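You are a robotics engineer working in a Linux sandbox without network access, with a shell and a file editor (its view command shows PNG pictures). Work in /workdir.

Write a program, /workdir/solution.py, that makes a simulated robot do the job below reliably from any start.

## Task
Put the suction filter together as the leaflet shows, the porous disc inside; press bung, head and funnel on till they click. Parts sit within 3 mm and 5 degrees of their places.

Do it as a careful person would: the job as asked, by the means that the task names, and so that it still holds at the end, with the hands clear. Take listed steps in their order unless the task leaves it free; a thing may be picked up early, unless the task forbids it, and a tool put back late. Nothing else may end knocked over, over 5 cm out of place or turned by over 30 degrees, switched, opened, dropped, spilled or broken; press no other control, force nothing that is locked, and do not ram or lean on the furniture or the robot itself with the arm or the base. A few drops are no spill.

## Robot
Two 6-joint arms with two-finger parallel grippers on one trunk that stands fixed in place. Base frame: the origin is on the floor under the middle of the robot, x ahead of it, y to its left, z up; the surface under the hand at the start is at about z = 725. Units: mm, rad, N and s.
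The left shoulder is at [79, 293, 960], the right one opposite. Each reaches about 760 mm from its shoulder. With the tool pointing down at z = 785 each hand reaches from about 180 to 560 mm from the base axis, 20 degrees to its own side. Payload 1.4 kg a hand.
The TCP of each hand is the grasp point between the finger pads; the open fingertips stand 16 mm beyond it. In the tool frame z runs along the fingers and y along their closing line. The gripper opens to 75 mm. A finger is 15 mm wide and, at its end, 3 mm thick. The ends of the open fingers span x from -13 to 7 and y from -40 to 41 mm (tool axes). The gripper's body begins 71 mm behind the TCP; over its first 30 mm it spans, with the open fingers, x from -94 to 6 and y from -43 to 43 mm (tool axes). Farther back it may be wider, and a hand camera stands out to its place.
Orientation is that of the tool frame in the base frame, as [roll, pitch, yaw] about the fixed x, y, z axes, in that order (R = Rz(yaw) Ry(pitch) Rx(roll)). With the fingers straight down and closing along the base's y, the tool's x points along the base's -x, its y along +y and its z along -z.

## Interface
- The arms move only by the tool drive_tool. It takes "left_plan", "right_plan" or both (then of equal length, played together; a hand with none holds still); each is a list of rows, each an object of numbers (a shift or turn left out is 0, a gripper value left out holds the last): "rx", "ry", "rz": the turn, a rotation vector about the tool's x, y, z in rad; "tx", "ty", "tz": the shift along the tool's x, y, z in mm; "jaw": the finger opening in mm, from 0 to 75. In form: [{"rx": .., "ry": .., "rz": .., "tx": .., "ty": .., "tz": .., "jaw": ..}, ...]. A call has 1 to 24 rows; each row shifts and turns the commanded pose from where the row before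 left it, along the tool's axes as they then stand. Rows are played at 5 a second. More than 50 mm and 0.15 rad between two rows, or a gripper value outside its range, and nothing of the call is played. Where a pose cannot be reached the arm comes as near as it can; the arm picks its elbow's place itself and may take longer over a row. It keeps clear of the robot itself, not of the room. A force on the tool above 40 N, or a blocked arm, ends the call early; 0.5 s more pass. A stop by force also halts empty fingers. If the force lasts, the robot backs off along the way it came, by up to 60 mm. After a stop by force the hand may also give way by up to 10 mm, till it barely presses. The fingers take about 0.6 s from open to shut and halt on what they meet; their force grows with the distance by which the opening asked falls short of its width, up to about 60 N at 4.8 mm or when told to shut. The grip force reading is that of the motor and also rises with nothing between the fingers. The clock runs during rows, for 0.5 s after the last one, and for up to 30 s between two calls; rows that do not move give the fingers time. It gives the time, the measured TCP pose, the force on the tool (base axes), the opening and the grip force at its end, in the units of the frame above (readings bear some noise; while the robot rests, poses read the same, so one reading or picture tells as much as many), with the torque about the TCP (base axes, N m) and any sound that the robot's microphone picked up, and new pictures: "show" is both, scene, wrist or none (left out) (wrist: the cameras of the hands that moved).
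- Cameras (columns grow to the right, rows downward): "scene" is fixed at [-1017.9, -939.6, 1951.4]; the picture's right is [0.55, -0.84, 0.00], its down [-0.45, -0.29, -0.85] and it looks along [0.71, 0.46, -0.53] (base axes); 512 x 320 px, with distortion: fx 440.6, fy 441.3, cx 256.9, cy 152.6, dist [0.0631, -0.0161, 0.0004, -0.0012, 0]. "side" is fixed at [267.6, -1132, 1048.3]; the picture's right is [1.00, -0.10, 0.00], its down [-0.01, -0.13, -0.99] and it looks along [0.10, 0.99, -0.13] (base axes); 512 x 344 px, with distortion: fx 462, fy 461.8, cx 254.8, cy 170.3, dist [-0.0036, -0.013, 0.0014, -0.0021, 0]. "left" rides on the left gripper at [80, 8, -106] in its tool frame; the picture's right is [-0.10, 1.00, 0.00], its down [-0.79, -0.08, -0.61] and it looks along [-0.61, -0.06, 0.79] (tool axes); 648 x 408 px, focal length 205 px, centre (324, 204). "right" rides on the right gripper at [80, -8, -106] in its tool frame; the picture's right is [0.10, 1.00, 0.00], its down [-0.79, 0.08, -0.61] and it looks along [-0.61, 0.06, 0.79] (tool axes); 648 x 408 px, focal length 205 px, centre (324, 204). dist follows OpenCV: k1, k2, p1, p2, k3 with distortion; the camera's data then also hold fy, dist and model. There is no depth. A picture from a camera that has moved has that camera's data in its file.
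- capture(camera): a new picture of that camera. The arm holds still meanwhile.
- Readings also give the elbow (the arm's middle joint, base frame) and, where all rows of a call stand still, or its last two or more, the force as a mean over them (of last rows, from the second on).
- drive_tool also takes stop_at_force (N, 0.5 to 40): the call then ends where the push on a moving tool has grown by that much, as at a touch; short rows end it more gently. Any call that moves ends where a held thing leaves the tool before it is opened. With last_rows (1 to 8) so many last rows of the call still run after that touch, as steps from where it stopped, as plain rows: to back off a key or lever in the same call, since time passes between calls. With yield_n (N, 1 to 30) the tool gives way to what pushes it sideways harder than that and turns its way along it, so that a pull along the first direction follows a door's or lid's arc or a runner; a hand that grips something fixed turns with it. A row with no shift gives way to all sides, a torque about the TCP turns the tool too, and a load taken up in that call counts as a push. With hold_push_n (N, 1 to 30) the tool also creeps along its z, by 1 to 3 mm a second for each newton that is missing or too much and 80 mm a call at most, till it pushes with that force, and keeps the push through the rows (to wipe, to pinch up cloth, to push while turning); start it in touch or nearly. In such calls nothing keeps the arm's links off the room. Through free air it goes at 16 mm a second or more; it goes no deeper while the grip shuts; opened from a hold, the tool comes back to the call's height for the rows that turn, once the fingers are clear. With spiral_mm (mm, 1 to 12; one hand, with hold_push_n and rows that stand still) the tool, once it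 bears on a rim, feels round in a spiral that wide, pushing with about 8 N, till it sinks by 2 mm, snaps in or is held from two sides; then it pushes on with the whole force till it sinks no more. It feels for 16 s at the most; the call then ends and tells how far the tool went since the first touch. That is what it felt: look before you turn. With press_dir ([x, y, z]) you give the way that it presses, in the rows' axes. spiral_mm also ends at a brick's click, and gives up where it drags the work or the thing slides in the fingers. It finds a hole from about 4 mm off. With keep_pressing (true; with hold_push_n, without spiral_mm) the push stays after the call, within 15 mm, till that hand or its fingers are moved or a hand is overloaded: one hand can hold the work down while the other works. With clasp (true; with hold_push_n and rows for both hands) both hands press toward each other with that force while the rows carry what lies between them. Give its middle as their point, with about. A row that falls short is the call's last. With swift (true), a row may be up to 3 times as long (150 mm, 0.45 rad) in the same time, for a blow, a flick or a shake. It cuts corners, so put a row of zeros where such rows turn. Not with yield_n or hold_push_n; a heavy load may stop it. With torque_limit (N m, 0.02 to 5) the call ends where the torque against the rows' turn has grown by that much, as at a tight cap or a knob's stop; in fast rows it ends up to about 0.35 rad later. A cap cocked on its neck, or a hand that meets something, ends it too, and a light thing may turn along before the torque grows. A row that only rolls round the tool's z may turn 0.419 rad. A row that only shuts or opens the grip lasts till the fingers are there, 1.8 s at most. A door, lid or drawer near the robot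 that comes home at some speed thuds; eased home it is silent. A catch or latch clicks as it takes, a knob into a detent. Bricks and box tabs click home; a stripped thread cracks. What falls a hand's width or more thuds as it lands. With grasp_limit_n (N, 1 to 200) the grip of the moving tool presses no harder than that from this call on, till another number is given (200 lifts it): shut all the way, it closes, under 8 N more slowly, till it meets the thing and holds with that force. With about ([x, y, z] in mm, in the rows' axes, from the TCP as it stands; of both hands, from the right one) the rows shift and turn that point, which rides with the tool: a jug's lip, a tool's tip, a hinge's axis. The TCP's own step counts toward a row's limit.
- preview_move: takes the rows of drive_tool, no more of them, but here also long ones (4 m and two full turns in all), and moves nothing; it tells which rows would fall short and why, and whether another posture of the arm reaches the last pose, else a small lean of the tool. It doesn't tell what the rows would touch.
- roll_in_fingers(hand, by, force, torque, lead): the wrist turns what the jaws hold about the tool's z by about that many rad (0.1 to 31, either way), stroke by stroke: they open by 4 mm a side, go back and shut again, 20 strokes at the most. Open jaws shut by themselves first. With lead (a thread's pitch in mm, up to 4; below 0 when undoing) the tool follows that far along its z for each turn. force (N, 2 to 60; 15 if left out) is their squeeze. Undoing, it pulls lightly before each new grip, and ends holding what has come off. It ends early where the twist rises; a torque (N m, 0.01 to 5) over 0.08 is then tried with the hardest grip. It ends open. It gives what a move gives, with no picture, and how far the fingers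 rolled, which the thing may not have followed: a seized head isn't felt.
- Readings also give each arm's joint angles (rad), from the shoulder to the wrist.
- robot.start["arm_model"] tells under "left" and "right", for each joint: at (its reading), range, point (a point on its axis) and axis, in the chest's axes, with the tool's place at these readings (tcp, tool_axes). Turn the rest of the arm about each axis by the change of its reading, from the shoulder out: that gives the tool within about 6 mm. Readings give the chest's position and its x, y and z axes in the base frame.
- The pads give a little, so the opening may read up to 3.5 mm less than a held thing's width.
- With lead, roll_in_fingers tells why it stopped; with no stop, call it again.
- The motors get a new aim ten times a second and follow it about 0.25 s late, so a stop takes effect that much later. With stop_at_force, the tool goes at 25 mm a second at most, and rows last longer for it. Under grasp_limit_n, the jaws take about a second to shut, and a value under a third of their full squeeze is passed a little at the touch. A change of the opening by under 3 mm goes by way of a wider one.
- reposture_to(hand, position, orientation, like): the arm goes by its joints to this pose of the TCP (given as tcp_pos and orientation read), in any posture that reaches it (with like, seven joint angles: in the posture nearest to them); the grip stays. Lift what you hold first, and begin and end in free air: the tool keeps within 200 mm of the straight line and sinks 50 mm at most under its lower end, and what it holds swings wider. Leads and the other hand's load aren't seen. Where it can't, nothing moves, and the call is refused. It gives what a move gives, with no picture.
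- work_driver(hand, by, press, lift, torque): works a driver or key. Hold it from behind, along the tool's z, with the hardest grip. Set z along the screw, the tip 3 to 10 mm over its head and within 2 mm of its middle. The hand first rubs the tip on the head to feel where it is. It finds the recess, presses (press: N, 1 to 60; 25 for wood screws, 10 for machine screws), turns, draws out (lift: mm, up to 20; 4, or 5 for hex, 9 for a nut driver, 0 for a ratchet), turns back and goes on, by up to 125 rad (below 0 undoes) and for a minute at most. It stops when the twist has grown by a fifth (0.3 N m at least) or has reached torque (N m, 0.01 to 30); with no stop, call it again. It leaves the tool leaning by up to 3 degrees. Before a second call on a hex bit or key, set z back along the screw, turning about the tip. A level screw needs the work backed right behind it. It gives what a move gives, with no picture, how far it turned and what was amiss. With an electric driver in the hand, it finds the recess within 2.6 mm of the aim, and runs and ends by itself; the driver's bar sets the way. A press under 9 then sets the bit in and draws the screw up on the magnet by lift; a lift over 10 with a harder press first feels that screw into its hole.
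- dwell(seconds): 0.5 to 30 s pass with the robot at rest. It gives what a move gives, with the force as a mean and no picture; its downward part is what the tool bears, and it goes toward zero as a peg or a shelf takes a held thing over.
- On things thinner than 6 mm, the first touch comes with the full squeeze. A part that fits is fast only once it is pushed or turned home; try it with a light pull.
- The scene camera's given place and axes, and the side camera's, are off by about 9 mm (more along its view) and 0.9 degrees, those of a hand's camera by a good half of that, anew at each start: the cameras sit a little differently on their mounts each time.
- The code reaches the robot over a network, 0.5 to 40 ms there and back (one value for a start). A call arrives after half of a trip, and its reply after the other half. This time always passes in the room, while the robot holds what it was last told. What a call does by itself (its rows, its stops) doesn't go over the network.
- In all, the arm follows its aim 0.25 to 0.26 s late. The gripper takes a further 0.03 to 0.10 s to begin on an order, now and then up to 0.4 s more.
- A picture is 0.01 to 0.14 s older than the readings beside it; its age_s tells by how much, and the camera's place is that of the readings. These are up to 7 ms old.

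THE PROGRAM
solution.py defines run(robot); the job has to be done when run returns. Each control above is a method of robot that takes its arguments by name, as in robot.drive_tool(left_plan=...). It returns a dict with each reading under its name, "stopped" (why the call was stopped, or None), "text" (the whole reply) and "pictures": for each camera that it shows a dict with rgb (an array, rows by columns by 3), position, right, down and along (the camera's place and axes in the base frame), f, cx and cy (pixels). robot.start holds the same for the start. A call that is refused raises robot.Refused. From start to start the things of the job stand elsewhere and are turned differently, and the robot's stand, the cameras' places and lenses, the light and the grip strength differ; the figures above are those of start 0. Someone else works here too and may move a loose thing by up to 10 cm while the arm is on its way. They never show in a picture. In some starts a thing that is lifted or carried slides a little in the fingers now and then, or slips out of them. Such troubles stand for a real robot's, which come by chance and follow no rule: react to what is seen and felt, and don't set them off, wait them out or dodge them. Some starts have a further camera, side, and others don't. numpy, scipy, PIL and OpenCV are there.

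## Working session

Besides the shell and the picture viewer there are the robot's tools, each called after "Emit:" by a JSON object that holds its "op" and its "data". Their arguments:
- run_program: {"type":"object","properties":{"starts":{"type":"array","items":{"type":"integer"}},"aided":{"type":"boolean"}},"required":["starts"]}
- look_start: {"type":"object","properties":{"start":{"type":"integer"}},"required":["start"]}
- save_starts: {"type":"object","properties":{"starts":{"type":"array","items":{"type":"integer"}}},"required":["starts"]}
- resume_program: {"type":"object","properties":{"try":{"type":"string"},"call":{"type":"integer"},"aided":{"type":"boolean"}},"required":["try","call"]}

Start 0 reads:
time: 0.0
left_tcp_pos: [353.5, 180.6, 959.3]
left_orientation: [3.136, 0.009, 3.133]
left_wrist_force: [-0.5, -0.4, 0.0]
left_ft_torque: [0.0, -0.02, -0.05]
left_grip_width: 75.0
left_grip_force: 0.1
left_joint angles: [0.344, 0.325, 0.0, 1.525, 1.285, 1.578, 0.337]
left_elbow: [157.9, 265.1, 1209.9]
right_tcp_pos: [313.6, -115.1, 997.1]
right_orientation: [3.133, 0.002, -3.131]
right_wrist_force: [-0.4, -0.2, -1.0]
right_ft_torque: [0.01, 0.03, -0.01]
right_grip_width: 75.0
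right_grip_force: 0.0
right_joint angles: [0.555, 0.3, 0.0, 1.41, 1.424, 1.566, 0.543]
right_elbow: [142.9, -248.0, 1211.7]
chest position: [0.1, -0.1, 959.9]
chest axes: [[1.0, 0.0, 0.0], [0.0, 1.0, 0.0], [0.0, 0.0, 1.0]]
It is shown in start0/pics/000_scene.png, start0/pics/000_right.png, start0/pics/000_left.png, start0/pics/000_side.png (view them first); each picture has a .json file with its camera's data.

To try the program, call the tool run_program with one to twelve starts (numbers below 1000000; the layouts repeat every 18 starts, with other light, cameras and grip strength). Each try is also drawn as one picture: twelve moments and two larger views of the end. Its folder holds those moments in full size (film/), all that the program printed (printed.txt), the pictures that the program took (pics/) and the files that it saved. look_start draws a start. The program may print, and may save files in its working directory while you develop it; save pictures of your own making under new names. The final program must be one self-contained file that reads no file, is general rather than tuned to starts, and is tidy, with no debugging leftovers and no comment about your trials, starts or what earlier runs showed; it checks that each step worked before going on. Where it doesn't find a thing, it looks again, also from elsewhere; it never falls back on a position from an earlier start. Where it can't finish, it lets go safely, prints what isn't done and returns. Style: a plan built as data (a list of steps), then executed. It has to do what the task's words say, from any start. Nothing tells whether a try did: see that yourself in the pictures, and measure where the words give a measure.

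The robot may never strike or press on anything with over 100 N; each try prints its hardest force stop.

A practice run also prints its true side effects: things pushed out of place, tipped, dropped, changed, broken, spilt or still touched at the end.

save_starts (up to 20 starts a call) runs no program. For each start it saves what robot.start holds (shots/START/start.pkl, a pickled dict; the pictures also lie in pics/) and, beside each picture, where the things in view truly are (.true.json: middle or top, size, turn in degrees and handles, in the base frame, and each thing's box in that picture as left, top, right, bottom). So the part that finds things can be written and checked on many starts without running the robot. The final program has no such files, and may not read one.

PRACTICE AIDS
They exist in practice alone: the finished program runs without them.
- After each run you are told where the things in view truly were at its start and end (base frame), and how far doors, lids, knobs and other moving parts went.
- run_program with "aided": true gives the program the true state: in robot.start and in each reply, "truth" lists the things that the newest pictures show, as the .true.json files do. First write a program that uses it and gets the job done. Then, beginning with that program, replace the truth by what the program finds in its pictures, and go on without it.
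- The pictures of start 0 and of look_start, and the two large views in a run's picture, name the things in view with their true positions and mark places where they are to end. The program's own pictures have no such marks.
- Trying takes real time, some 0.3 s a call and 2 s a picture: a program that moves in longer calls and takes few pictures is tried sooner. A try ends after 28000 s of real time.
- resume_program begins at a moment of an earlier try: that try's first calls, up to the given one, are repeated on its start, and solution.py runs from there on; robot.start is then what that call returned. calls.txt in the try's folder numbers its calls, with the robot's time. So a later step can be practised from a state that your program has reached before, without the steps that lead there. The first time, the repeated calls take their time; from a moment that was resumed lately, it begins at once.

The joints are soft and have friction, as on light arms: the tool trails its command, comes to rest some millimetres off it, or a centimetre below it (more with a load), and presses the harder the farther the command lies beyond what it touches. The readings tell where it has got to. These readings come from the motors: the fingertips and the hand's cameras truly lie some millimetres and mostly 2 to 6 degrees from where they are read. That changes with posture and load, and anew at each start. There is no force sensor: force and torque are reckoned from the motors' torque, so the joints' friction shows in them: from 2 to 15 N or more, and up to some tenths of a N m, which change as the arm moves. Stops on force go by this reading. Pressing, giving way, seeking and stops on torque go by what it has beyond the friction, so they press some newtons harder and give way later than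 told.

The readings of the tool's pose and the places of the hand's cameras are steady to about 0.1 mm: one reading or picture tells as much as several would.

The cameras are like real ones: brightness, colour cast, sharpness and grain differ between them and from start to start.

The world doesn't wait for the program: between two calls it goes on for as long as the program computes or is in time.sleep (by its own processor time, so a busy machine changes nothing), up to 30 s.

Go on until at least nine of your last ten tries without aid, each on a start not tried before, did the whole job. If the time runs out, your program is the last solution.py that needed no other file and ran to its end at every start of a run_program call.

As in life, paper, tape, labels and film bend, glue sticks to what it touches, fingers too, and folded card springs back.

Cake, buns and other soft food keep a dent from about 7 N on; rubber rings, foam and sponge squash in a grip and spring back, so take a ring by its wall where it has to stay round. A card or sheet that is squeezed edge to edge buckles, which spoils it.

```bash
cd /workdir; ls -laR . | head -50; for f in start0/pics/*.json; do echo $f; cat $f; echo; done; nproc; free -g; python3 -V
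```

```text
.:
total 16
drwxr-xr-x  4 agent agent 4096 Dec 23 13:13 .
drwxr-xr-x 22 root  root  4096 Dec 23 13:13 ..
drwxr-xr-x  2 agent agent 4096 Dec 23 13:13 pics
drwxr-xr-x  3 agent agent 4096 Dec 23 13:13 start0

./pics:
total 8
drwxr-xr-x 2 agent agent 4096 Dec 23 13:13 .
drwxr-xr-x 4 agent agent 4096 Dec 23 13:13 ..

./start0:
total 12
drwxr-xr-x 3 agent agent 4096 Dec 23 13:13 .
drwxr-xr-x 4 agent agent 4096 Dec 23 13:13 ..
drwxr-xr-x 2 agent agent 4096 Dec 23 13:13 pics

./start0/pics:
total 1320
drwxr-xr-x 2 agent agent   4096 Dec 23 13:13 .
drwxr-xr-x 3 agent agent   4096 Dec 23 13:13 ..
-rw-r--r-- 1 agent agent    197 Jan  1  1970 000_left.json
-rw-r--r-- 1 agent agent 391217 Jan  1  1970 000_left.png
-rw-r--r-- 1 agent agent    196 Jan  1  1970 000_right.json
-rw-r--r-- 1 agent agent 388102 Jan  1  1970 000_right.png
-rw-r--r-- 1 agent agent    278 Jan  1  1970 000_scene.json
-rw-r--r-- 1 agent agent 272832 Jan  1  1970 000_scene.png
-rw-r--r-- 1 agent agent    276 Jan  1  1970 000_side.json
-rw-r--r-- 1 agent agent 269055 Jan  1  1970 000_side.png
start0/pics/000_left.json
{"position": [273.0, 188.4, 1064.5], "right": [0.1047, 0.9945, 0.0052], "down": [0.7809, -0.0854, 0.6188], "along": [0.6158, -0.0606, -0.7855], "f": 204.9, "cx": 324.0, "cy": 204.0, "age_s": 0.037}
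start0/pics/000_right.json
{"position": [233.7, -125.1, 1102.9], "right": [-0.1092, 0.994, 0.0072], "down": [0.7847, 0.0818, 0.6145], "along": [0.6102, 0.0727, -0.7889], "f": 204.9, "cx": 324.0, "cy": 204.0, "age_s": 0.029}
start0/pics/000_scene.json
{"position": [-1017.9, -939.6, 1951.4], "right": [0.5493, -0.8356, 0.0], "down": [-0.4463, -0.2934, -0.8454], "along": [0.7064, 0.4644, -0.5341], "f": 440.6, "cx": 256.9, "cy": 152.6, "fy": 441.3, "dist": [0.0631, -0.0161, 0.0004, -0.0012, 0], "model": "radial", "age_s": 0.095}
start0/pics/000_side.json
{"position": [267.6, -1132.0, 1048.3], "right": [0.9953, -0.0971, 0.0], "down": [-0.0128, -0.131, -0.9913], "along": [0.0963, 0.9866, -0.1316], "f": 462.0, "cx": 254.8, "cy": 170.3, "fy": 461.8, "dist": [-0.0036, -0.013, 0.0014, -0.0021, 0], "model": "radial", "age_s": 0.079}
2
               total        used        free      shared  buff/cache   available
Mem:               3           0           3           0           0           3
Swap:              0           0           0
Python 3.13.15
```

View /workdir/start0/pics/000_scene.png

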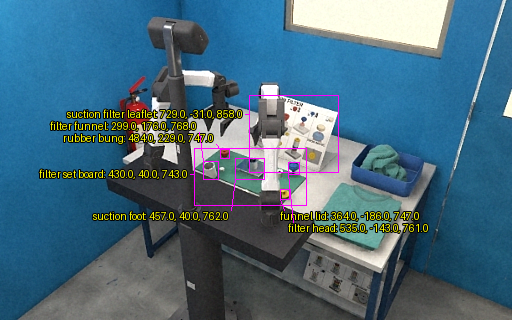

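View /workdir/start0/pics/000_right.png

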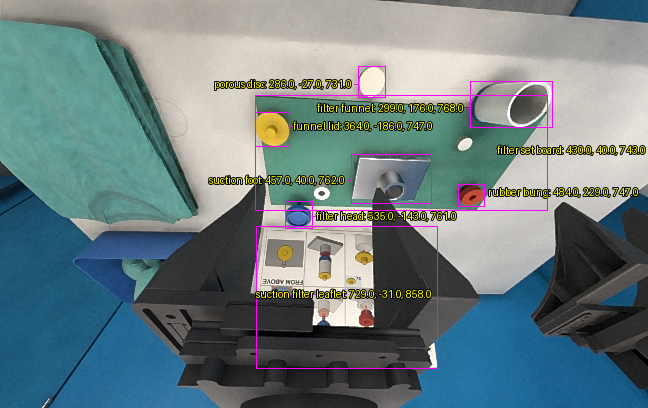

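View /workdir/start0/pics/000_left.png

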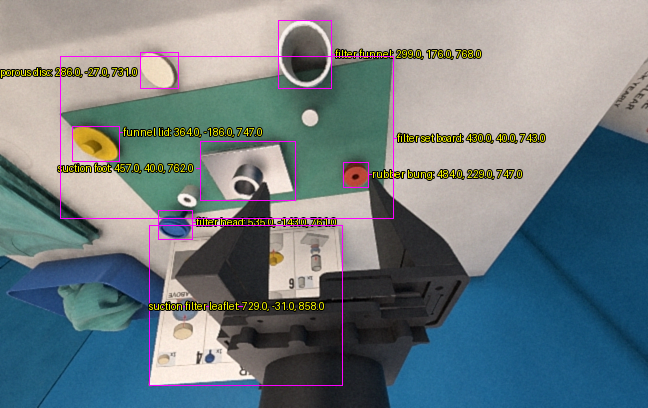

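View /workdir/start0/pics/000_side.png

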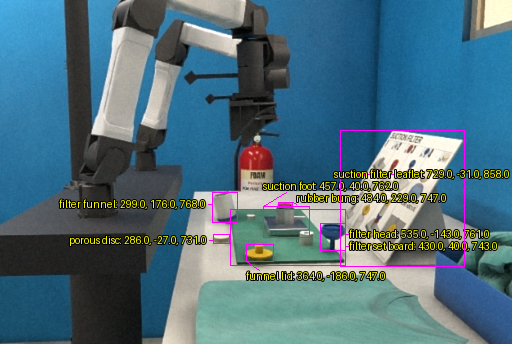

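Emit:
{"op": "save_starts", "data": {"starts": [0,1,2,3,4,5,6,7,8,9,10,11,12,13,14,15,16,17,18,19]}}

```text
shots/0: start.pkl, pics/000_scene.true.json, pics/000_right.true.json, pics/000_left.true.json, pics/000_side.true.json
shots/1: start.pkl, pics/000_scene.true.json, pics/000_right.true.json, pics/000_left.true.json, pics/000_side.true.json
shots/2: start.pkl, pics/000_scene.true.json, pics/000_right.true.json, pics/000_left.true.json, pics/000_side.true.json
shots/3: start.pkl, pics/000_scene.true.json, pics/000_right.true.json, pics/000_left.true.json, pics/000_side.true.json
shots/4: start.pkl, pics/000_scene.true.json, pics/000_right.true.json, pics/000_left.true.json, pics/000_side.true.json
shots/5: start.pkl, pics/000_scene.true.json, pics/000_right.true.json, pics/000_left.true.json, pics/000_side.true.json
shots/6: start.pkl, pics/000_scene.true.json, pics/000_right.true.json, pics/000_left.true.json, pics/000_side.true.json
shots/7: start.pkl, pics/000_scene.true.json, pics/000_right.true.json, pics/000_left.true.json, pics/000_side.true.json
shots/8: start.pkl, pics/000_scene.true.json, pics/000_right.true.json, pics/000_left.true.json, pics/000_side.true.json
shots/9: start.pkl, pics/000_scene.true.json, pics/000_right.true.json, pics/000_left.true.json, pics/000_side.true.json
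shots/10: start.pkl, pics/000_scene.true.json, pics/000_right.true.json, pics/000_left.true.json, pics/000_side.true.json
shots/11: start.pkl, pics/000_scene.true.json, pics/000_right.true.json, pics/000_left.true.json, pics/000_side.true.json
shots/12: start.pkl, pics/000_scene.true.json, pics/000_right.true.json, pics/000_left.true.json, pics/000_side.true.json
shots/13: start.pkl, pics/000_scene.true.json, pics/000_right.true.json, pics/000_left.true.json, pics/000_side.true.json
shots/14: start.pkl, pics/000_scene.true.json, pics/000_right.true.json, pics/000_left.true.json, pics/000_side.true.json
shots/15: start.pkl, pics/000_scene.true.json, pics/000_right.true.json, pics/000_left.true.json, pics/000_side.true.json
shots/16: start.pkl, pics/000_scene.true.json, pics/000_right.true.json, pics/000_left.true.json, pics/000_side.true.json
shots/17: start.pkl, pics/000_scene.true.json, pics/000_right.true.json, pics/000_left.true.json, pics/000_side.true.json
shots/18: start.pkl, pics/000_scene.true.json, pics/000_right.true.json, pics/000_left.true.json, pics/000_side.true.json
shots/19: start.pkl, pics/000_scene.true.json, pics/000_right.true.json, pics/000_left.true.json, pics/000_side.true.json
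```

```bash
cd /workdir; ls -R shots/0 shots/1; for c in scene left right side; do cat shots/0/pics/000_$c.true.json; echo; done; python3 -c "
import pickle
d=pickle.load(open('shots/0/start.pkl','rb'))
for k,v in d.items():
    if k=='pictures':
        for c,p in v.items(): print(c,{a:(b.shape if a=='rgb' else b) for a,b in p.items()})
    else: print(k,repr(v))
"; pip list 2>/dev/null
```

```text
shots/0:
pics
start.pkl

shots/0/pics:
000_left.json
000_left.png
000_left.true.json
000_right.json
000_right.png
000_right.true.json
000_scene.json
000_scene.png
000_scene.true.json
000_side.json
000_side.png
000_side.true.json

shots/1:
pics
start.pkl

shots/1/pics:
000_left.json
000_left.png
000_left.true.json
000_right.json
000_right.png
000_right.true.json
000_scene.json
000_scene.png
000_scene.true.json
000_side.json
000_side.png
000_side.true.json
{"time_s": 0.0, "things": [{"name": "porous disc", "centre": [286.0, -27.0, 731.0], "size": [40.0, 40.0, 12.0], "yaw": 170.0, "tilt": 0, "foot_top_z": [725.0, 737.0]}, {"name": "funnel lid", "centre": [364.0, -186.0, 747.0], "size": [58.0, 58.0, 28.0], "yaw": 78.0, "tilt": 0, "foot_top_z": [733.0, 761.0], "box": [280, 189, 289, 199]}, {"name": "rubber bung", "centre": [484.0, 229.0, 747.0], "size": [44.0, 42.0, 29.0], "yaw": -126.0, "tilt": 0, "foot_top_z": [733.0, 762.0], "box": [220, 149, 229, 158]}, {"name": "filter head", "centre": [535.0, -143.0, 761.0], "size": [56.0, 56.0, 56.0], "yaw": 152.0, "tilt": 0, "foot_top_z": [733.0, 789.0], "box": [288, 162, 299, 174]}, {"name": "filter funnel", "centre": [299.0, 176.0, 768.0], "size": [56.0, 56.0, 75.0], "yaw": 101.0, "tilt": 13, "foot_top_z": [724.0, 812.0], "box": [203, 161, 218, 179]}, {"name": "suction foot", "centre": [457.0, 40.0, 762.0], "size": [140.0, 104.0, 58.0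], "yaw": -90.0, "tilt": 0, "foot_top_z": [733.0, 791.0], "box": [235, 158, 264, 179]}, {"name": "filter set board", "centre": [430.0, 40.0, 743.0], "size": [500.0, 230.0, 36.0], "yaw": -90.0, "tilt": 0, "foot_top_z": [725.0, 761.0], "box": [194, 148, 306, 205]}, {"name": "suction filter leaflet", "centre": [729.0, -31.0, 858.0], "size": [420.0, 193.0, 265.0], "yaw": -93.0, "tilt": 0, "foot_top_z": [725.0, 990.0], "box": [249, 95, 338, 172]}]}
{"time_s": 0.0, "things": [{"name": "porous disc", "centre": [286.0, -27.0, 731.0], "size": [40.0, 40.0, 12.0], "yaw": 170.0, "tilt": 0, "foot_top_z": [725.0, 737.0], "box": [140, 52, 178, 88]}, {"name": "funnel lid", "centre": [364.0, -186.0, 747.0], "size": [58.0, 58.0, 28.0], "yaw": 78.0, "tilt": 0, "foot_top_z": [733.0, 761.0], "box": [72, 126, 119, 161]}, {"name": "rubber bung", "centre": [484.0, 229.0, 747.0], "size": [44.0, 42.0, 29.0], "yaw": -126.0, "tilt": 0, "foot_top_z": [733.0, 762.0], "box": [343, 162, 368, 187]}, {"name": "filter head", "centre": [535.0, -143.0, 761.0], "size": [56.0, 56.0, 56.0], "yaw": 152.0, "tilt": 0, "foot_top_z": [733.0, 789.0], "box": [158, 210, 192, 239]}, {"name": "filter funnel", "centre": [299.0, 176.0, 768.0], "size": [56.0, 56.0, 75.0], "yaw": 101.0, "tilt": 13, "foot_top_z": [724.0, 812.0], "box": [278, 20, 331, 88]}, {"name": "suction foot", "centre": [457.0, 40.0, 762.0], "size": [140.0, 104.0, 58.0], "yaw": -90.0, "tilt": 0, "foot_top_z": [733.0, 791.0], "box": [200, 141, 295, 200]}, {"name": "filter set board", "centre": [430.0, 40.0, 743.0], "size": [500.0, 230.0, 36.0], "yaw": -90.0, "tilt": 0, "foot_top_z": [725.0, 761.0], "box": [60, 56, 393, 218]}, {"name": "suction filter leaflet", "centre": [729.0, -31.0, 858.0], "size": [420.0, 193.0, 265.0], "yaw": -93.0, "tilt": 0, "foot_top_z":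 [725.0, 990.0], "box": [149, 225, 342, 385]}]}
{"time_s": 0.0, "things": [{"name": "porous disc", "centre": [286.0, -27.0, 731.0], "size": [40.0, 40.0, 12.0], "yaw": 170.0, "tilt": 0, "foot_top_z": [725.0, 737.0], "box": [358, 66, 385, 97]}, {"name": "funnel lid", "centre": [364.0, -186.0, 747.0], "size": [58.0, 58.0, 28.0], "yaw": 78.0, "tilt": 0, "foot_top_z": [733.0, 761.0], "box": [255, 112, 289, 146]}, {"name": "rubber bung", "centre": [484.0, 229.0, 747.0], "size": [44.0, 42.0, 29.0], "yaw": -126.0, "tilt": 0, "foot_top_z": [733.0, 762.0], "box": [458, 184, 484, 206]}, {"name": "filter head", "centre": [535.0, -143.0, 761.0], "size": [56.0, 56.0, 56.0], "yaw": 152.0, "tilt": 0, "foot_top_z": [733.0, 789.0], "box": [285, 201, 312, 228]}, {"name": "filter funnel", "centre": [299.0, 176.0, 768.0], "size": [56.0, 56.0, 75.0], "yaw": 101.0, "tilt": 13, "foot_top_z": [724.0, 812.0], "box": [470, 81, 552, 127]}, {"name": "suction foot", "centre": [457.0, 40.0, 762.0], "size": [140.0, 104.0, 58.0], "yaw": -90.0, "tilt": 0, "foot_top_z": [733.0, 791.0], "box": [351, 154, 431, 203]}, {"name": "filter set board", "centre": [430.0, 40.0, 743.0], "size": [500.0, 230.0, 36.0], "yaw": -90.0, "tilt": 0, "foot_top_z": [725.0, 761.0], "box": [255, 95, 547, 210]}, {"name": "suction filter leaflet", "centre": [729.0, -31.0, 858.0], "size": [420.0, 193.0, 265.0], "yaw": -93.0, "tilt": 0, "foot_top_z": [725.0, 990.0], "box": [256, 226, 437, 368]}]}
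{"time_s": 0.0, "things": [{"name": "porous disc", "centre": [286.0, -27.0, 731.0], "size": [40.0, 40.0, 12.0], "yaw": 170.0, "tilt": 0, "foot_top_z": [725.0, 737.0], "box": [213, 234, 229, 243]}, {"name": "funnel lid", "centre": [364.0, -186.0, 747.0], "size": [58.0, 58.0, 28.0], "yaw": 78.0, "tilt": 0, "foot_top_z": [733.0, 761.0], "box": [246, 244, 273, 261]}, {"name": "rubber bung", "centre": [484.0, 229.0, 747.0], "size": [44.0, 42.0, 29.0], "yaw": -126.0, "tilt": 0, "foot_top_z": [733.0, 762.0], "box": [278, 202, 292, 207]}, {"name": "filter head", "centre": [535.0, -143.0, 761.0], "size": [56.0, 56.0, 56.0], "yaw": 152.0, "tilt": 0, "foot_top_z": [733.0, 789.0], "box": [320, 223, 345, 250]}, {"name": "filter funnel", "centre": [299.0, 176.0, 768.0], "size": [56.0, 56.0, 75.0], "yaw": 101.0, "tilt": 13, "foot_top_z": [724.0, 812.0], "box": [212, 192, 237, 222]}, {"name": "suction foot", "centre": [457.0, 40.0, 762.0], "size": [140.0, 104.0, 58.0], "yaw": -90.0, "tilt": 0, "foot_top_z": [733.0, 791.0], "box": [263, 206, 309, 237]}, {"name": "filter set board", "centre": [430.0, 40.0, 743.0], "size": [500.0, 230.0, 36.0], "yaw": -90.0, "tilt": 0, "foot_top_z": [725.0, 761.0], "box": [230, 209, 345, 265]}, {"name": "suction filter leaflet", "centre": [729.0, -31.0, 858.0], "size": [420.0, 193.0, 265.0], "yaw": -93.0, "tilt": 0, "foot_top_z": [725.0, 990.0], "box": [340, 130, 464, 266]}]}
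stopped None
text 'time: 0.0\nleft_tcp_pos: [353.5, 180.6, 959.3]\nleft_orientation: [3.136, 0.009, 3.133]\nleft_wrist_force: [-0.5, -0.4, 0.0]\nleft_ft_torque: [0.0, -0.02, -0.05]\nleft_grip_width: 75.0\nleft_grip_force: 0.1\nleft_joint angles: [0.344, 0.325, 0.0, 1.525, 1.285, 1.578, 0.337]\nleft_elbow: [157.9, 265.1, 1209.9]\nright_tcp_pos: [313.6, -115.1, 997.1]\nright_orientation: [3.133, 0.002, -3.131]\nright_wrist_force: [-0.4, -0.2, -1.0]\nright_ft_torque: [0.01, 0.03, -0.01]\nright_grip_width: 75.0\nright_grip_force: 0.0\nright_joint angles: [0.555, 0.3, 0.0, 1.41, 1.424, 1.566, 0.543]\nright_elbow: [142.9, -248.0, 1211.7]\nchest position: [0.1, -0.1, 959.9]\nchest axes: [[1.0, 0.0, 0.0], [0.0, 1.0, 0.0], [0.0, 0.0, 1.0]]'
time 0.0
left_tcp_pos [353.5, 180.6, 959.3]
left_orientation [3.136, 0.009, 3.133]
left_wrist_force [-0.5, -0.4, 0.0]
left_ft_torque [0.0, -0.02, -0.05]
left_grip_width 75.0
left_grip_force 0.1
left_joint angles [0.344, 0.325, 0.0, 1.525, 1.285, 1.578, 0.337]
left_elbow [157.9, 265.1, 1209.9]
right_tcp_pos [313.6, -115.1, 997.1]
right_orientation [3.133, 0.002, -3.131]
right_wrist_force [-0.4, -0.2, -1.0]
right_ft_torque [0.01, 0.03, -0.01]
right_grip_width 75.0
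right_grip_force 0.0
right_joint angles [0.555, 0.3, 0.0, 1.41, 1.424, 1.566, 0.543]
right_elbow [142.9, -248.0, 1211.7]
chest position [0.1, -0.1, 959.9]
chest axes [[1.0, 0.0, 0.0], [0.0, 1.0, 0.0], [0.0, 0.0, 1.0]]
scene {'position': array([-1017.9,  -939.6,  1951.4]), 'right': array([ 0.5493, -0.8356,  0.    ]), 'down': array([-0.4463, -0.2934, -0.8454]), 'along': array([ 0.7064,  0.4644, -0.5341]), 'f': 440.6, 'cx': 256.9, 'cy': 152.6, 'fy': 441.3, 'dist': array([ 0.0631, -0.0161,  0.0004, -0.0012,  0.    ]), 'model': 'radial', 'age_s': 0.095, 'rgb': (320, 512, 3)}
right {'position': array([ 233.7, -125.1, 1102.9]), 'right': array([-0.1092,  0.994 ,  0.0072]), 'down': array([0.7847, 0.0818, 0.6145]), 'along': array([ 0.6102,  0.0727, -0.7889]), 'f': 204.9, 'cx': 324.0, 'cy': 204.0, 'age_s': 0.029, 'rgb': (408, 648, 3)}
left {'position': array([ 273. ,  188.4, 1064.5]), 'right': array([0.1047, 0.9945, 0.0052]), 'down': array([ 0.7809, -0.0854,  0.6188]), 'along': array([ 0.6158, -0.0606, -0.7855]), 'f': 204.9, 'cx': 324.0, 'cy': 204.0, 'age_s': 0.037, 'rgb': (408, 648, 3)}
side {'position': array([  267.6, -1132. ,  1048.3]), 'right': array([ 0.9953, -0.0971,  0.    ]), 'down': array([-0.0128, -0.131 , -0.9913]), 'along': array([ 0.0963,  0.9866, -0.1316]), 'f': 462.0, 'cx': 254.8, 'cy': 170.3, 'fy': 461.8, 'dist': array([-0.0036, -0.013 ,  0.0014, -0.0021,  0.    ]), 'model': 'radial', 'age_s': 0.079, 'rgb': (344, 512, 3)}
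arm_model {'left': {'at': [0.3447, 0.3255, 0.0, 1.52524, 1.28404, 1.57848, 0.33615], 'range': [[-2.58309, 3.01942], [-1.53589, 2.05949], [0.0, 0.0], [0.03491, 3.05433], [-1.53589, 1.53589], [0.03491, 3.10669], [-2.05949, 2.05949]], 'point': [[60.0, 300.0, -40.9], [78.8, 293.2, 0.0], [78.8, 293.2, 0.0], [158.3, 264.7, 250.1], [395.5, 179.5, 240.1], [433.1, 166.0, 166.4], [396.3, 179.6, 130.8]], 'axis': [[0.0, 0.0, -1.0], [0.3379, 0.9412, 0.0], [0.0, 0.0, 0.0], [0.3379, 0.9412, 0.0], [0.3379, 0.9412, 0.0], [0.9412, -0.3379, 0.0068], [-0.009, -0.005, 0.9999]], 'slides': [False, False, False, False, False, False, False], 'tcp': [353.5, 180.6, -0.6], 'tool_axes': [[-0.9999, 0.0086, -0.0089], [0.0085, 1.0, 0.0051], [0.009, 0.005, -0.9999]]}, 'right': {'at': [0.55432, 0.30055, 0.0, 1.41075, 1.42401, 1.56486, 0.5435], 'range': [[-2.58309, 3.01942], [-1.53589, 2.05949], [0.0, 0.0], [0.03491, 3.05433], [-1.53589, 1.53589], [0.03491, 3.10669], [-2.05949, 2.05949]], 'point': [[60.0, -300.0, -40.9], [77.0, -289.5, 0.0], [77.0, -289.5, 0.0], [143.4, -248.3, 252.2], [356.8, -116.2, 277.3], [390.8, -95.2, 203.6], [357.3, -115.7, 168.0]], 'axis': [[0.0, 0.0, 1.0], [-0.5263, 0.8503, 0.0], [0.0, 0.0, 0.0], [-0.5263, 0.8503, 0.0], [-0.5263, 0.8503, 0.0], [-0.8503, -0.5263, -0.0064], [0.0023, 0.0085, -1.0]], 'slides': [False, False, False, False, False, False, False], 'tcp': [313.6, -115.1, 36.9], 'tool_axes': [[-0.9999, -0.0108, -0.0024], [-0.0108, 0.9999, 0.0084], [0.0023, 0.0085, -1.0]]}}
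```

```bash
cd /workdir; python3 -c "
import json,glob,pickle
for s in range(20):
    th={}
    for f in glob.glob(f'shots/{s}/pics/*.true.json'):
        for t in json.load(open(f))['things']: th[t['name']]=t
    d=pickle.load(open(f'shots/{s}/start.pkl','rb'))
    print('---',s,list(d['pictures']),d['left_tcp_pos'],d['right_tcp_pos'],d['chest position'],[ (d['pictures'][c]['f'],d['pictures'][c]['rgb'].shape, d['pictures'][c].get('dist')) for c in ('left','right')])
    for n in sorted(th):
        t=th[n]; print('  ',n,t['centre'],t['size'],t['yaw'],t['tilt'],t['foot_top_z'],{k:v for k,v in t.items() if k not in ('name','centre','size','yaw','tilt','foot_top_z','box')})
"; python3 -c "import cv2,scipy,numpy;print(cv2.__version__,scipy.__version__,numpy.__version__)"; python3 -c "import matplotlib"; python3 -c "import torch"; which gcc g++ cc
```

```text
--- 0 ['scene', 'right', 'left', 'side'] [353.5, 180.6, 959.3] [313.6, -115.1, 997.1] [0.1, -0.1, 959.9] [(204.9, (408, 648, 3), None), (204.9, (408, 648, 3), None)]
   filter funnel [299.0, 176.0, 768.0] [56.0, 56.0, 75.0] 101.0 13 [724.0, 812.0] {}
   filter head [535.0, -143.0, 761.0] [56.0, 56.0, 56.0] 152.0 0 [733.0, 789.0] {}
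   filter set board [430.0, 40.0, 743.0] [500.0, 230.0, 36.0] -90.0 0 [725.0, 761.0] {}
   funnel lid [364.0, -186.0, 747.0] [58.0, 58.0, 28.0] 78.0 0 [733.0, 761.0] {}
   porous disc [286.0, -27.0, 731.0] [40.0, 40.0, 12.0] 170.0 0 [725.0, 737.0] {}
   rubber bung [484.0, 229.0, 747.0] [44.0, 42.0, 29.0] -126.0 0 [733.0, 762.0] {}
   suction filter leaflet [729.0, -31.0, 858.0] [420.0, 193.0, 265.0] -93.0 0 [725.0, 990.0] {}
   suction foot [457.0, 40.0, 762.0] [140.0, 104.0, 58.0] -90.0 0 [733.0, 791.0] {}
--- 1 ['scene', 'right', 'left', 'side'] [311.3, 121.6, 981.2] [261.2, -79.5, 994.6] [0.1, -0.1, 959.9] [(204.9, (408, 648, 3), None), (204.9, (408, 648, 3), None)]
   filter funnel [561.0, 29.0, 768.0] [56.0, 56.0, 75.0] 2.0 13 [725.0, 811.0] {}
   filter head [351.0, -259.0, 761.0] [56.0, 56.0, 56.0] -160.0 0 [733.0, 789.0] {}
   filter set board [430.0, -10.0, 743.0] [500.0, 230.0, 36.0] -90.0 0 [725.0, 761.0] {}
   funnel lid [323.0, -108.0, 747.0] [58.0, 58.0, 28.0] 50.0 0 [733.0, 761.0] {}
   porous disc [515.0, 267.0, 731.0] [40.0, 40.0, 12.0] 90.0 0 [725.0, 737.0] {}
   rubber bung [354.0, 148.0, 747.0] [44.0, 42.0, 29.0] 89.0 0 [733.0, 762.0] {}
   suction foot [457.0, -10.0, 762.0] [140.0, 104.0, 58.0] -90.0 0 [733.0, 791.0] {}
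--- 2 ['scene', 'right', 'left', 'side'] [355.6, 175.9, 959.7] [301.4, -143.2, 992.2] [-0.1, -0.2, 960.0] [(204.9, (408, 648, 3), None), (204.9, (408, 648, 3), None)]
   filter funnel [274.0, -123.0, 770.0] [56.0, 56.0, 75.0] 62.0 0 [733.0, 808.0] {}
   filter head [468.0, 83.0, 761.0] [56.0, 56.0, 56.0] -137.0 0 [733.0, 789.0] {}
   filter set board [380.0, -60.0, 743.0] [500.0, 230.0, 36.0] -90.0 0 [725.0, 761.0] {}
   funnel lid [249.0, -237.0, 744.0] [58.0, 58.0, 28.0] 54.0 13 [721.0, 766.0] {}
   porous disc [226.0, 34.0, 731.0] [40.0, 40.0, 12.0] -64.0 0 [725.0, 737.0] {}
   rubber bung [477.0, 237.0, 739.0] [44.0, 42.0, 29.0] -180.0 0 [725.0, 754.0] {}
   suction filter leaflet [665.0, 24.0, 858.0] [420.0, 193.0, 265.0] -90.0 0 [725.0, 990.0] {}
   suction foot [407.0, -60.0, 762.0] [140.0, 104.0, 58.0] -90.0 0 [733.0, 791.0] {}
--- 3 ['scene', 'right', 'left', 'side'] [270.8, 44.2, 959.5] [333.4, -212.6, 959.7] [-0.0, -0.1, 959.9] [(204.9, (408, 648, 3), None), (204.9, (408, 648, 3), None)]
   filter funnel [226.0, -75.0, 762.0] [56.0, 56.0, 75.0] 8.0 0 [725.0, 800.0] {}
   filter head [455.0, -230.0, 761.0] [56.0, 56.0, 56.0] -164.0 0 [733.0, 789.0] {}
   filter set board [380.0, -60.0, 743.0] [500.0, 230.0, 36.0] -90.0 0 [725.0, 761.0] {}
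   funnel lid [315.0, -282.0, 747.0] [58.0, 58.0, 28.0] 150.0 0 [733.0, 761.0] {}
   porous disc [233.0, 133.0, 731.0] [40.0, 40.0, 12.0] 70.0 0 [725.0, 737.0] {}
   rubber bung [400.0, 55.0, 747.0] [44.0, 42.0, 29.0] 158.0 0 [733.0, 762.0] {}
   suction filter leaflet [658.0, -128.0, 858.0] [420.0, 193.0, 265.0] -87.0 0 [725.0, 990.0] {}
   suction foot [407.0, -60.0, 762.0] [140.0, 104.0, 58.0] -90.0 0 [733.0, 791.0] {}
--- 4 ['scene', 'right', 'left', 'side'] [340.9, 248.8, 959.2] [267.7, -54.2, 1011.6] [0.0, 0.0, 960.0] [(204.9, (408, 648, 3), None), (204.9, (408, 648, 3), None)]
   filter funnel [364.0, 260.0, 767.0] [56.0, 56.0, 75.0] -132.0 11 [723.0, 812.0] {}
   filter head [429.0, -197.0, 761.0] [56.0, 56.0, 56.0] 31.0 0 [733.0, 789.0] {}
   filter set board [380.0, -10.0, 743.0] [500.0, 230.0, 36.0] -90.0 0 [725.0, 761.0] {}
   funnel lid [249.0, 118.0, 744.0] [58.0, 58.0, 28.0] -87.0 13 [723.0, 764.0] {}
   porous disc [479.0, 214.0, 739.0] [40.0, 40.0, 12.0] -143.0 0 [733.0, 745.0] {}
   rubber bung [276.0, 4.0, 747.0] [44.0, 42.0, 29.0] -167.0 0 [733.0, 762.0] {}
   suction filter leaflet [655.0, -74.0, 858.0] [420.0, 193.0, 265.0] -80.0 0 [725.0, 990.0] {}
   suction foot [407.0, -10.0, 762.0] [140.0, 104.0, 58.0] -90.0 0 [733.0, 791.0] {}
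--- 5 ['scene', 'right', 'left', 'side'] [357.0, 258.4, 959.6] [280.2, -428.6, 958.1] [-0.2, 0.1, 960.2] [(204.9, (408, 648, 3), None), (204.9, (408, 648, 3), None)]
   filter funnel [412.0, 250.0, 770.0] [56.0, 56.0, 75.0] -13.0 0 [733.0, 808.0] {}
   filter head [551.0, -162.0, 761.0] [56.0, 56.0, 56.0] 34.0 0 [733.0, 789.0] {}
   filter set board [480.0, 40.0, 743.0] [500.0, 230.0, 36.0] -90.0 0 [725.0, 761.0] {}
   folded teal t-shirt [491.0, -514.0, 734.0] [286.0, 372.0, 20.0] -91.0 0 [721.0, 747.0] {}
   funnel lid [387.0, -61.0, 747.0] [58.0, 58.0, 28.0] 180.0 0 [733.0, 761.0] {}
   porous disc [406.0, 99.0, 739.0] [40.0, 40.0, 12.0] 175.0 0 [733.0, 745.0] {}
   rubber bung [623.0, 268.0, 744.0] [44.0, 42.0, 29.0] -80.0 68 [719.0, 769.0] {}
   suction foot [507.0, 40.0, 762.0] [140.0, 104.0, 58.0] -90.0 0 [733.0, 791.0] {}
--- 6 ['scene', 'right', 'left', 'side'] [309.9, 128.7, 959.4] [313.2, -120.7, 999.2] [-0.1, -0.0, 959.9] [(204.9, (408, 648, 3), None), (204.9, (408, 648, 3), None)]
   filter funnel [314.0, 87.0, 762.0] [56.0, 56.0, 75.0] 153.0 0 [725.0, 800.0] {}
   filter head [402.0, -84.0, 761.0] [56.0, 56.0, 56.0] -141.0 0 [733.0, 789.0] {}
   filter set board [480.0, -60.0, 743.0] [500.0, 230.0, 36.0] -90.0 0 [725.0, 761.0] {}
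   funnel lid [392.0, -204.0, 747.0] [58.0, 58.0, 28.0] 121.0 0 [733.0, 761.0] {}
   porous disc [473.0, 53.0, 739.0] [40.0, 40.0, 12.0] -68.0 0 [733.0, 745.0] {}
   rubber bung [510.0, 159.0, 747.0] [44.0, 42.0, 29.0] 134.0 0 [733.0, 762.0] {}
   suction foot [507.0, -60.0, 762.0] [140.0, 104.0, 58.0] -90.0 0 [733.0, 791.0] {}
--- 7 ['scene', 'right', 'left', 'side'] [366.0, 287.4, 959.5] [271.1, -42.4, 959.5] [0.0, 0.0, 960.1] [(204.9, (408, 648, 3), None), (204.9, (408, 648, 3), None)]
   filter funnel [357.0, 314.0, 767.0] [56.0, 56.0, 75.0] -33.0 10 [723.0, 810.0] {}
   filter head [352.0, -203.0, 761.0] [56.0, 56.0, 56.0] 9.0 0 [733.0, 789.0] {}
   filter set board [430.0, 40.0, 743.0] [500.0, 230.0, 36.0] -90.0 0 [725.0, 761.0] {}
   funnel lid [301.0, 49.0, 744.0] [58.0, 58.0, 28.0] -63.0 14 [721.0, 767.0] {}
   porous disc [340.0, 194.0, 739.0] [40.0, 40.0, 12.0] -103.0 0 [733.0, 745.0] {}
   rubber bung [574.0, 196.0, 744.0] [44.0, 42.0, 29.0] 126.0 68 [713.0, 775.0] {}
   suction foot [457.0, 40.0, 762.0] [140.0, 104.0, 58.0] -90.0 0 [733.0, 791.0] {}
--- 8 ['scene', 'right', 'left', 'side'] [302.6, 141.4, 990.0] [318.9, -99.4, 960.4] [0.0, -0.0, 959.9] [(204.9, (408, 648, 3), None), (204.9, (408, 648, 3), None)]
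   filter funnel [450.0, 329.0, 762.0] [56.0, 56.0, 75.0] -64.0 0 [725.0, 800.0] {}
   filter head [284.0, -199.0, 753.0] [56.0, 56.0, 56.0] -158.0 0 [725.0, 781.0] {}
   filter set board [430.0, 40.0, 743.0] [500.0, 230.0, 36.0] -90.0 0 [725.0, 761.0] {}
   funnel lid [441.0, -204.0, 747.0] [58.0, 58.0, 28.0] -141.0 0 [733.0, 761.0] {}
   porous disc [311.0, -17.0, 738.0] [40.0, 40.0, 12.0] 105.0 23 [723.0, 753.0] {}
   rubber bung [299.0, 127.0, 743.0] [44.0, 42.0, 29.0] 156.0 19 [720.0, 766.0] {}
   suction foot [457.0, 40.0, 762.0] [140.0, 104.0, 58.0] -90.0 0 [733.0, 791.0] {}
--- 9 ['scene', 'right', 'left', 'side'] [226.0, 496.3, 1009.1] [324.0, -86.1, 959.9] [-0.0, 0.1, 960.0] [(204.9, (408, 648, 3), None), (204.9, (408, 648, 3), None)]
   filter funnel [508.0, 253.0, 770.0] [56.0, 56.0, 75.0] 122.0 0 [733.0, 808.0] {}
   filter head [552.0, 79.0, 753.0] [56.0, 56.0, 56.0] -92.0 0 [725.0, 781.0] {}
   filter set board [430.0, 40.0, 743.0] [500.0, 230.0, 36.0] -90.0 0 [725.0, 761.0] {}
   funnel lid [292.0, -155.0, 743.0] [58.0, 58.0, 28.0] -31.0 11 [722.0, 764.0] {}
   porous disc [363.0, 324.0, 731.0] [40.0, 40.0, 12.0] 30.0 0 [725.0, 737.0] {}
   rubber bung [316.0, -40.0, 747.0] [44.0, 42.0, 29.0] 126.0 0 [733.0, 762.0] {}
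   suction foot [457.0, 40.0, 762.0] [140.0, 104.0, 58.0] -90.0 0 [733.0, 791.0] {}
--- 10 ['scene', 'right', 'left', 'side'] [288.2, 272.9, 959.3] [273.5, -13.9, 960.1] [0.1, 0.1, 959.8] [(204.9, (408, 648, 3), None), (204.9, (408, 648, 3), None)]
   filter funnel [511.0, 324.0, 770.0] [56.0, 56.0, 75.0] 107.0 0 [733.0, 808.0] {}
   filter head [331.0, -156.0, 753.0] [56.0, 56.0, 56.0] -64.0 0 [725.0, 781.0] {}
   filter set board [480.0, 90.0, 743.0] [500.0, 230.0, 36.0] -90.0 0 [725.0, 761.0] {}
   funnel lid [431.0, -41.0, 747.0] [58.0, 58.0, 28.0] 69.0 0 [733.0, 761.0] {}
   porous disc [389.0, 355.0, 735.0] [40.0, 40.0, 12.0] 149.0 14 [723.0, 748.0] {}
   rubber bung [336.0, 224.0, 744.0] [44.0, 42.0, 29.0] 102.0 68 [711.0, 777.0] {}
   suction foot [507.0, 90.0, 762.0] [140.0, 104.0, 58.0] -90.0 0 [733.0, 791.0] {}
--- 11 ['scene', 'right', 'left', 'side'] [366.2, 269.3, 959.8] [260.0, -81.6, 1011.9] [0.0, 0.1, 960.1] [(204.9, (408, 648, 3), None), (204.9, (408, 648, 3), None)]
   filter funnel [327.0, 225.0, 770.0] [56.0, 56.0, 75.0] 117.0 0 [733.0, 808.0] {}
   filter head [283.0, -19.0, 761.0] [56.0, 56.0, 56.0] 51.0 0 [733.0, 789.0] {}
   filter set board [380.0, 40.0, 743.0] [500.0, 230.0, 36.0] -90.0 0 [725.0, 761.0] {}
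   funnel lid [420.0, -181.0, 747.0] [58.0, 58.0, 28.0] 93.0 0 [733.0, 761.0] {}
   porous disc [510.0, 181.0, 735.0] [40.0, 40.0, 12.0] 88.0 14 [725.0, 746.0] {}
   rubber bung [241.0, 83.0, 744.0] [44.0, 42.0, 29.0] -87.0 68 [719.0, 769.0] {}
   suction filter leaflet [689.0, 62.0, 858.0] [420.0, 193.0, 265.0] -88.0 0 [725.0, 990.0] {}
   suction foot [407.0, 40.0, 762.0] [140.0, 104.0, 58.0] -90.0 0 [733.0, 791.0] {}
--- 12 ['scene', 'right', 'left', 'side'] [313.6, 242.2, 985.2] [271.6, -22.6, 960.4] [-0.1, -0.0, 960.0] [(204.9, (408, 648, 3), None), (204.9, (408, 648, 3), None)]
   filter funnel [521.0, 325.0, 770.0] [56.0, 56.0, 75.0] 30.0 0 [733.0, 808.0] {}
   filter head [424.0, -172.0, 753.0] [56.0, 56.0, 56.0] 61.0 0 [725.0, 781.0] {}
   filter set board [430.0, 90.0, 743.0] [500.0, 230.0, 36.0] -90.0 0 [725.0, 761.0] {}
   funnel lid [276.0, 75.0, 739.0] [58.0, 58.0, 28.0] 114.0 0 [725.0, 753.0] {}
   porous disc [294.0, 190.0, 731.0] [40.0, 40.0, 12.0] 90.0 0 [725.0, 737.0] {}
   rubber bung [330.0, 296.0, 747.0] [44.0, 42.0, 29.0] -34.0 0 [733.0, 762.0] {}
   suction foot [457.0, 90.0, 762.0] [140.0, 104.0, 58.0] -90.0 0 [733.0, 791.0] {}
--- 13 ['scene', 'right', 'left', 'side'] [331.6, 217.8, 1001.7] [267.9, -63.3, 959.9] [-0.0, 0.0, 960.0] [(204.9, (408, 648, 3), None), (204.9, (408, 648, 3), None)]
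   filter funnel [447.0, 108.0, 770.0] [56.0, 56.0, 75.0] 77.0 0 [733.0, 808.0] {}
   filter head [317.0, -70.0, 761.0] [56.0, 56.0, 56.0] -163.0 0 [733.0, 789.0] {}
   filter set board [430.0, -10.0, 743.0] [500.0, 230.0, 36.0] -90.0 0 [725.0, 761.0] {}
   funnel lid [351.0, -165.0, 747.0] [58.0, 58.0, 28.0] -143.0 0 [733.0, 761.0] {}
   porous disc [297.0, 137.0, 735.0] [40.0, 40.0, 12.0] 133.0 13 [723.0, 747.0] {}
   rubber bung [507.0, 217.0, 747.0] [44.0, 42.0, 29.0] 104.0 0 [733.0, 762.0] {}
   suction foot [457.0, -10.0, 762.0] [140.0, 104.0, 58.0] -90.0 0 [733.0, 791.0] {}
--- 14 ['scene', 'right', 'left', 'side'] [324.0, 86.3, 959.8] [299.5, -148.1, 985.5] [0.0, 0.0, 960.0] [(204.9, (408, 648, 3), None), (204.9, (408, 648, 3), None)]
   filter funnel [318.0, -136.0, 770.0] [56.0, 56.0, 75.0] -85.0 0 [733.0, 808.0] {}
   filter head [469.0, 83.0, 761.0] [56.0, 56.0, 56.0] 174.0 0 [733.0, 789.0] {}
   filter set board [430.0, -110.0, 743.0] [500.0, 230.0, 36.0] -90.0 0 [725.0, 761.0] {}
   funnel lid [375.0, -312.0, 747.0] [58.0, 58.0, 28.0] 14.0 0 [733.0, 761.0] {}
   porous disc [321.0, 113.0, 739.0] [40.0, 40.0, 12.0] 100.0 0 [733.0, 745.0] {}
   rubber bung [395.0, 132.0, 747.0] [44.0, 42.0, 29.0] 132.0 0 [733.0, 762.0] {}
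   suction filter leaflet [694.0, -133.0, 858.0] [420.0, 193.0, 265.0] -84.0 0 [725.0, 990.0] {}
   suction foot [457.0, -110.0, 762.0] [140.0, 104.0, 58.0] -90.0 0 [733.0, 791.0] {}
--- 15 ['scene', 'right', 'left', 'side'] [272.0, 40.8, 959.7] [320.7, -231.6, 959.5] [0.1, -0.1, 960.1] [(204.9, (408, 648, 3), None), (204.9, (408, 648, 3), None)]
   filter funnel [243.0, -61.0, 767.0] [56.0, 56.0, 75.0] 82.0 11 [724.0, 810.0] {}
   filter head [273.0, -304.0, 761.0] [56.0, 56.0, 56.0] -155.0 0 [733.0, 789.0] {}
   filter set board [380.0, -60.0, 743.0] [500.0, 230.0, 36.0] -90.0 0 [725.0, 761.0] {}
   folded teal t-shirt [391.0, -614.0, 734.0] [286.0, 372.0, 20.0] -91.0 0 [721.0, 747.0] {}
   funnel lid [334.0, -184.0, 747.0] [58.0, 58.0, 28.0] 66.0 0 [733.0, 761.0] {}
   porous disc [446.0, 183.0, 739.0] [40.0, 40.0, 12.0] 177.0 0 [733.0, 745.0] {}
   rubber bung [493.0, -28.0, 747.0] [44.0, 42.0, 29.0] 180.0 0 [733.0, 762.0] {}
   suction filter leaflet [677.0, -110.0, 858.0] [420.0, 193.0, 265.0] -89.0 0 [725.0, 990.0] {}
   suction foot [407.0, -60.0, 762.0] [140.0, 104.0, 58.0] -90.0 0 [733.0, 791.0] {}
--- 16 ['scene', 'right', 'left', 'side'] [311.9, 118.4, 959.9] [354.9, -174.3, 959.5] [-0.0, 0.1, 960.1] [(204.9, (408, 648, 3), None), (204.9, (408, 648, 3), None)]
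   filter funnel [560.0, 134.0, 770.0] [56.0, 56.0, 75.0] 47.0 0 [733.0, 808.0] {}
   filter head [377.0, -304.0, 753.0] [56.0, 56.0, 56.0] 161.0 0 [725.0, 781.0] {}
   filter set board [530.0, -60.0, 743.0] [500.0, 230.0, 36.0] -90.0 0 [725.0, 761.0] {}
   funnel lid [389.0, -87.0, 739.0] [58.0, 58.0, 28.0] -175.0 0 [725.0, 753.0] {}
   porous disc [396.0, 94.0, 735.0] [40.0, 40.0, 12.0] 117.0 13 [723.0, 747.0] {}
   rubber bung [464.0, -86.0, 747.0] [44.0, 42.0, 29.0] 9.0 0 [733.0, 762.0] {}
   suction foot [557.0, -60.0, 762.0] [140.0, 104.0, 58.0] -90.0 0 [733.0, 791.0] {}
--- 17 ['scene', 'right', 'left', 'side'] [308.6, 130.9, 997.1] [306.8, -132.8, 1008.9] [-0.1, -0.1, 960.0] [(204.9, (408, 648, 3), None), (204.9, (408, 648, 3), None)]
   filter funnel [450.0, 181.0, 770.0] [56.0, 56.0, 75.0] 78.0 0 [733.0, 808.0] {}
   filter head [255.0, -74.0, 753.0] [56.0, 56.0, 56.0] -134.0 0 [725.0, 781.0] {}
   filter set board [380.0, -10.0, 743.0] [500.0, 230.0, 36.0] -90.0 0 [725.0, 761.0] {}
   funnel lid [376.0, -270.0, 745.0] [58.0, 58.0, 28.0] 96.0 16 [722.0, 767.0] {}
   porous disc [517.0, -17.0, 731.0] [40.0, 40.0, 12.0] -144.0 0 [725.0, 737.0] {}
   rubber bung [229.0, 96.0, 746.0] [44.0, 42.0, 29.0] -100.0 90 [716.0, 776.0] {}
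   suction filter leaflet [651.0, 28.0, 858.0] [420.0, 193.0, 265.0] -91.0 0 [725.0, 990.0] {}
   suction foot [407.0, -10.0, 762.0] [140.0, 104.0, 58.0] -90.0 0 [733.0, 791.0] {}
--- 18 ['scene', 'right', 'left', 'side'] [296.1, 157.1, 987.5] [264.8, -453.3, 959.4] [-0.1, 0.1, 959.8] [(204.9, (408, 648, 3), None), (204.9, (408, 648, 3), None)]
   filter funnel [299.0, 176.0, 768.0] [56.0, 56.0, 75.0] 101.0 13 [724.0, 812.0] {}
   filter head [535.0, -143.0, 761.0] [56.0, 56.0, 56.0] 152.0 0 [733.0, 789.0] {}
   filter set board [430.0, 40.0, 743.0] [500.0, 230.0, 36.0] -90.0 0 [725.0, 761.0] {}
   folded teal t-shirt [441.0, -514.0, 734.0] [286.0, 372.0, 20.0] -91.0 0 [721.0, 747.0] {}
   funnel lid [364.0, -186.0, 747.0] [58.0, 58.0, 28.0] 78.0 0 [733.0, 761.0] {}
   porous disc [286.0, -27.0, 731.0] [40.0, 40.0, 12.0] 170.0 0 [725.0, 737.0] {}
   rubber bung [484.0, 229.0, 747.0] [44.0, 42.0, 29.0] -126.0 0 [733.0, 762.0] {}
   suction foot [457.0, 40.0, 762.0] [140.0, 104.0, 58.0] -90.0 0 [733.0, 791.0] {}
--- 19 ['scene', 'right', 'left', 'side'] [304.6, 137.3, 1004.9] [262.2, -80.5, 991.6] [0.1, -0.1, 959.9] [(204.9, (408, 648, 3), None), (204.9, (408, 648, 3), None)]
   filter funnel [561.0, 29.0, 768.0] [56.0, 56.0, 75.0] 2.0 13 [725.0, 811.0] {}
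   filter head [351.0, -259.0, 761.0] [56.0, 56.0, 56.0] -160.0 0 [733.0, 789.0] {}
   filter set board [430.0, -10.0, 743.0] [500.0, 230.0, 36.0] -90.0 0 [725.0, 761.0] {}
   funnel lid [323.0, -108.0, 747.0] [58.0, 58.0, 28.0] 50.0 0 [733.0, 761.0] {}
   porous disc [515.0, 267.0, 731.0] [40.0, 40.0, 12.0] 90.0 0 [725.0, 737.0] {}
   rubber bung [354.0, 148.0, 747.0] [44.0, 42.0, 29.0] 89.0 0 [733.0, 762.0] {}
   suction foot [457.0, -10.0, 762.0] [140.0, 104.0, 58.0] -90.0 0 [733.0, 791.0] {}
4.12.0 1.16.1 2.3.5Traceback (most recent call last):
  File "<string>", line 1, in <module>
    import matplotlib
ModuleNotFoundError: No module named 'matplotlib'
Traceback (most recent call last):
  File "<string>", line 1, in <module>
    import torch
ModuleNotFoundError: No module named 'torch'
which: no gcc in (/usr/local/sbin:/usr/local/bin:/usr/sbin:/usr/bin:/sbin:/bin)
which: no g++ in (/usr/local/sbin:/usr/local/bin:/usr/sbin:/usr/bin:/sbin:/bin)
which: no cc in (/usr/local/sbin:/usr/local/bin:/usr/sbin:/usr/bin:/sbin:/bin)
```

```bash
cd /workdir; mkdir -p v; cat > mont.py <<'E'
import pickle,sys,numpy as np,cv2
def sheet(ims,cols):
    h=max(i.shape[0] for i in ims);w=max(i.shape[1] for i in ims)
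    rows=(len(ims)+cols-1)//cols
    o=np.zeros((rows*h,cols*w,3),np.uint8)
    for k,i in enumerate(ims): o[k//cols*h:k//cols*h+i.shape[0],k%cols*w:k%cols*w+i.shape[1]]=i
    return o
def save(n,i): cv2.imwrite(n,np.ascontiguousarray(i[...,::-1]))
def start(s): return pickle.load(open(f'/workdir/shots/{s}/start.pkl','rb'))
E
python3 -c "
from mont import *
ims=[]
for s in range(1,7):
    d=start(s)
    ims+= [d['pictures'][c]['rgb'][::-1,::-1] for c in ('left','right')]
save('v/a.png',sheet(ims[:6],2));save('v/b.png',sheet(ims[6:],2))
save('v/c.png',sheet([start(s)['pictures']['side']['rgb'] for s in range(9)],3))
save('v/d.png',sheet([start(s)['pictures']['scene']['rgb'] for s in range(9)],3))
"
```

```text
(no output)
```

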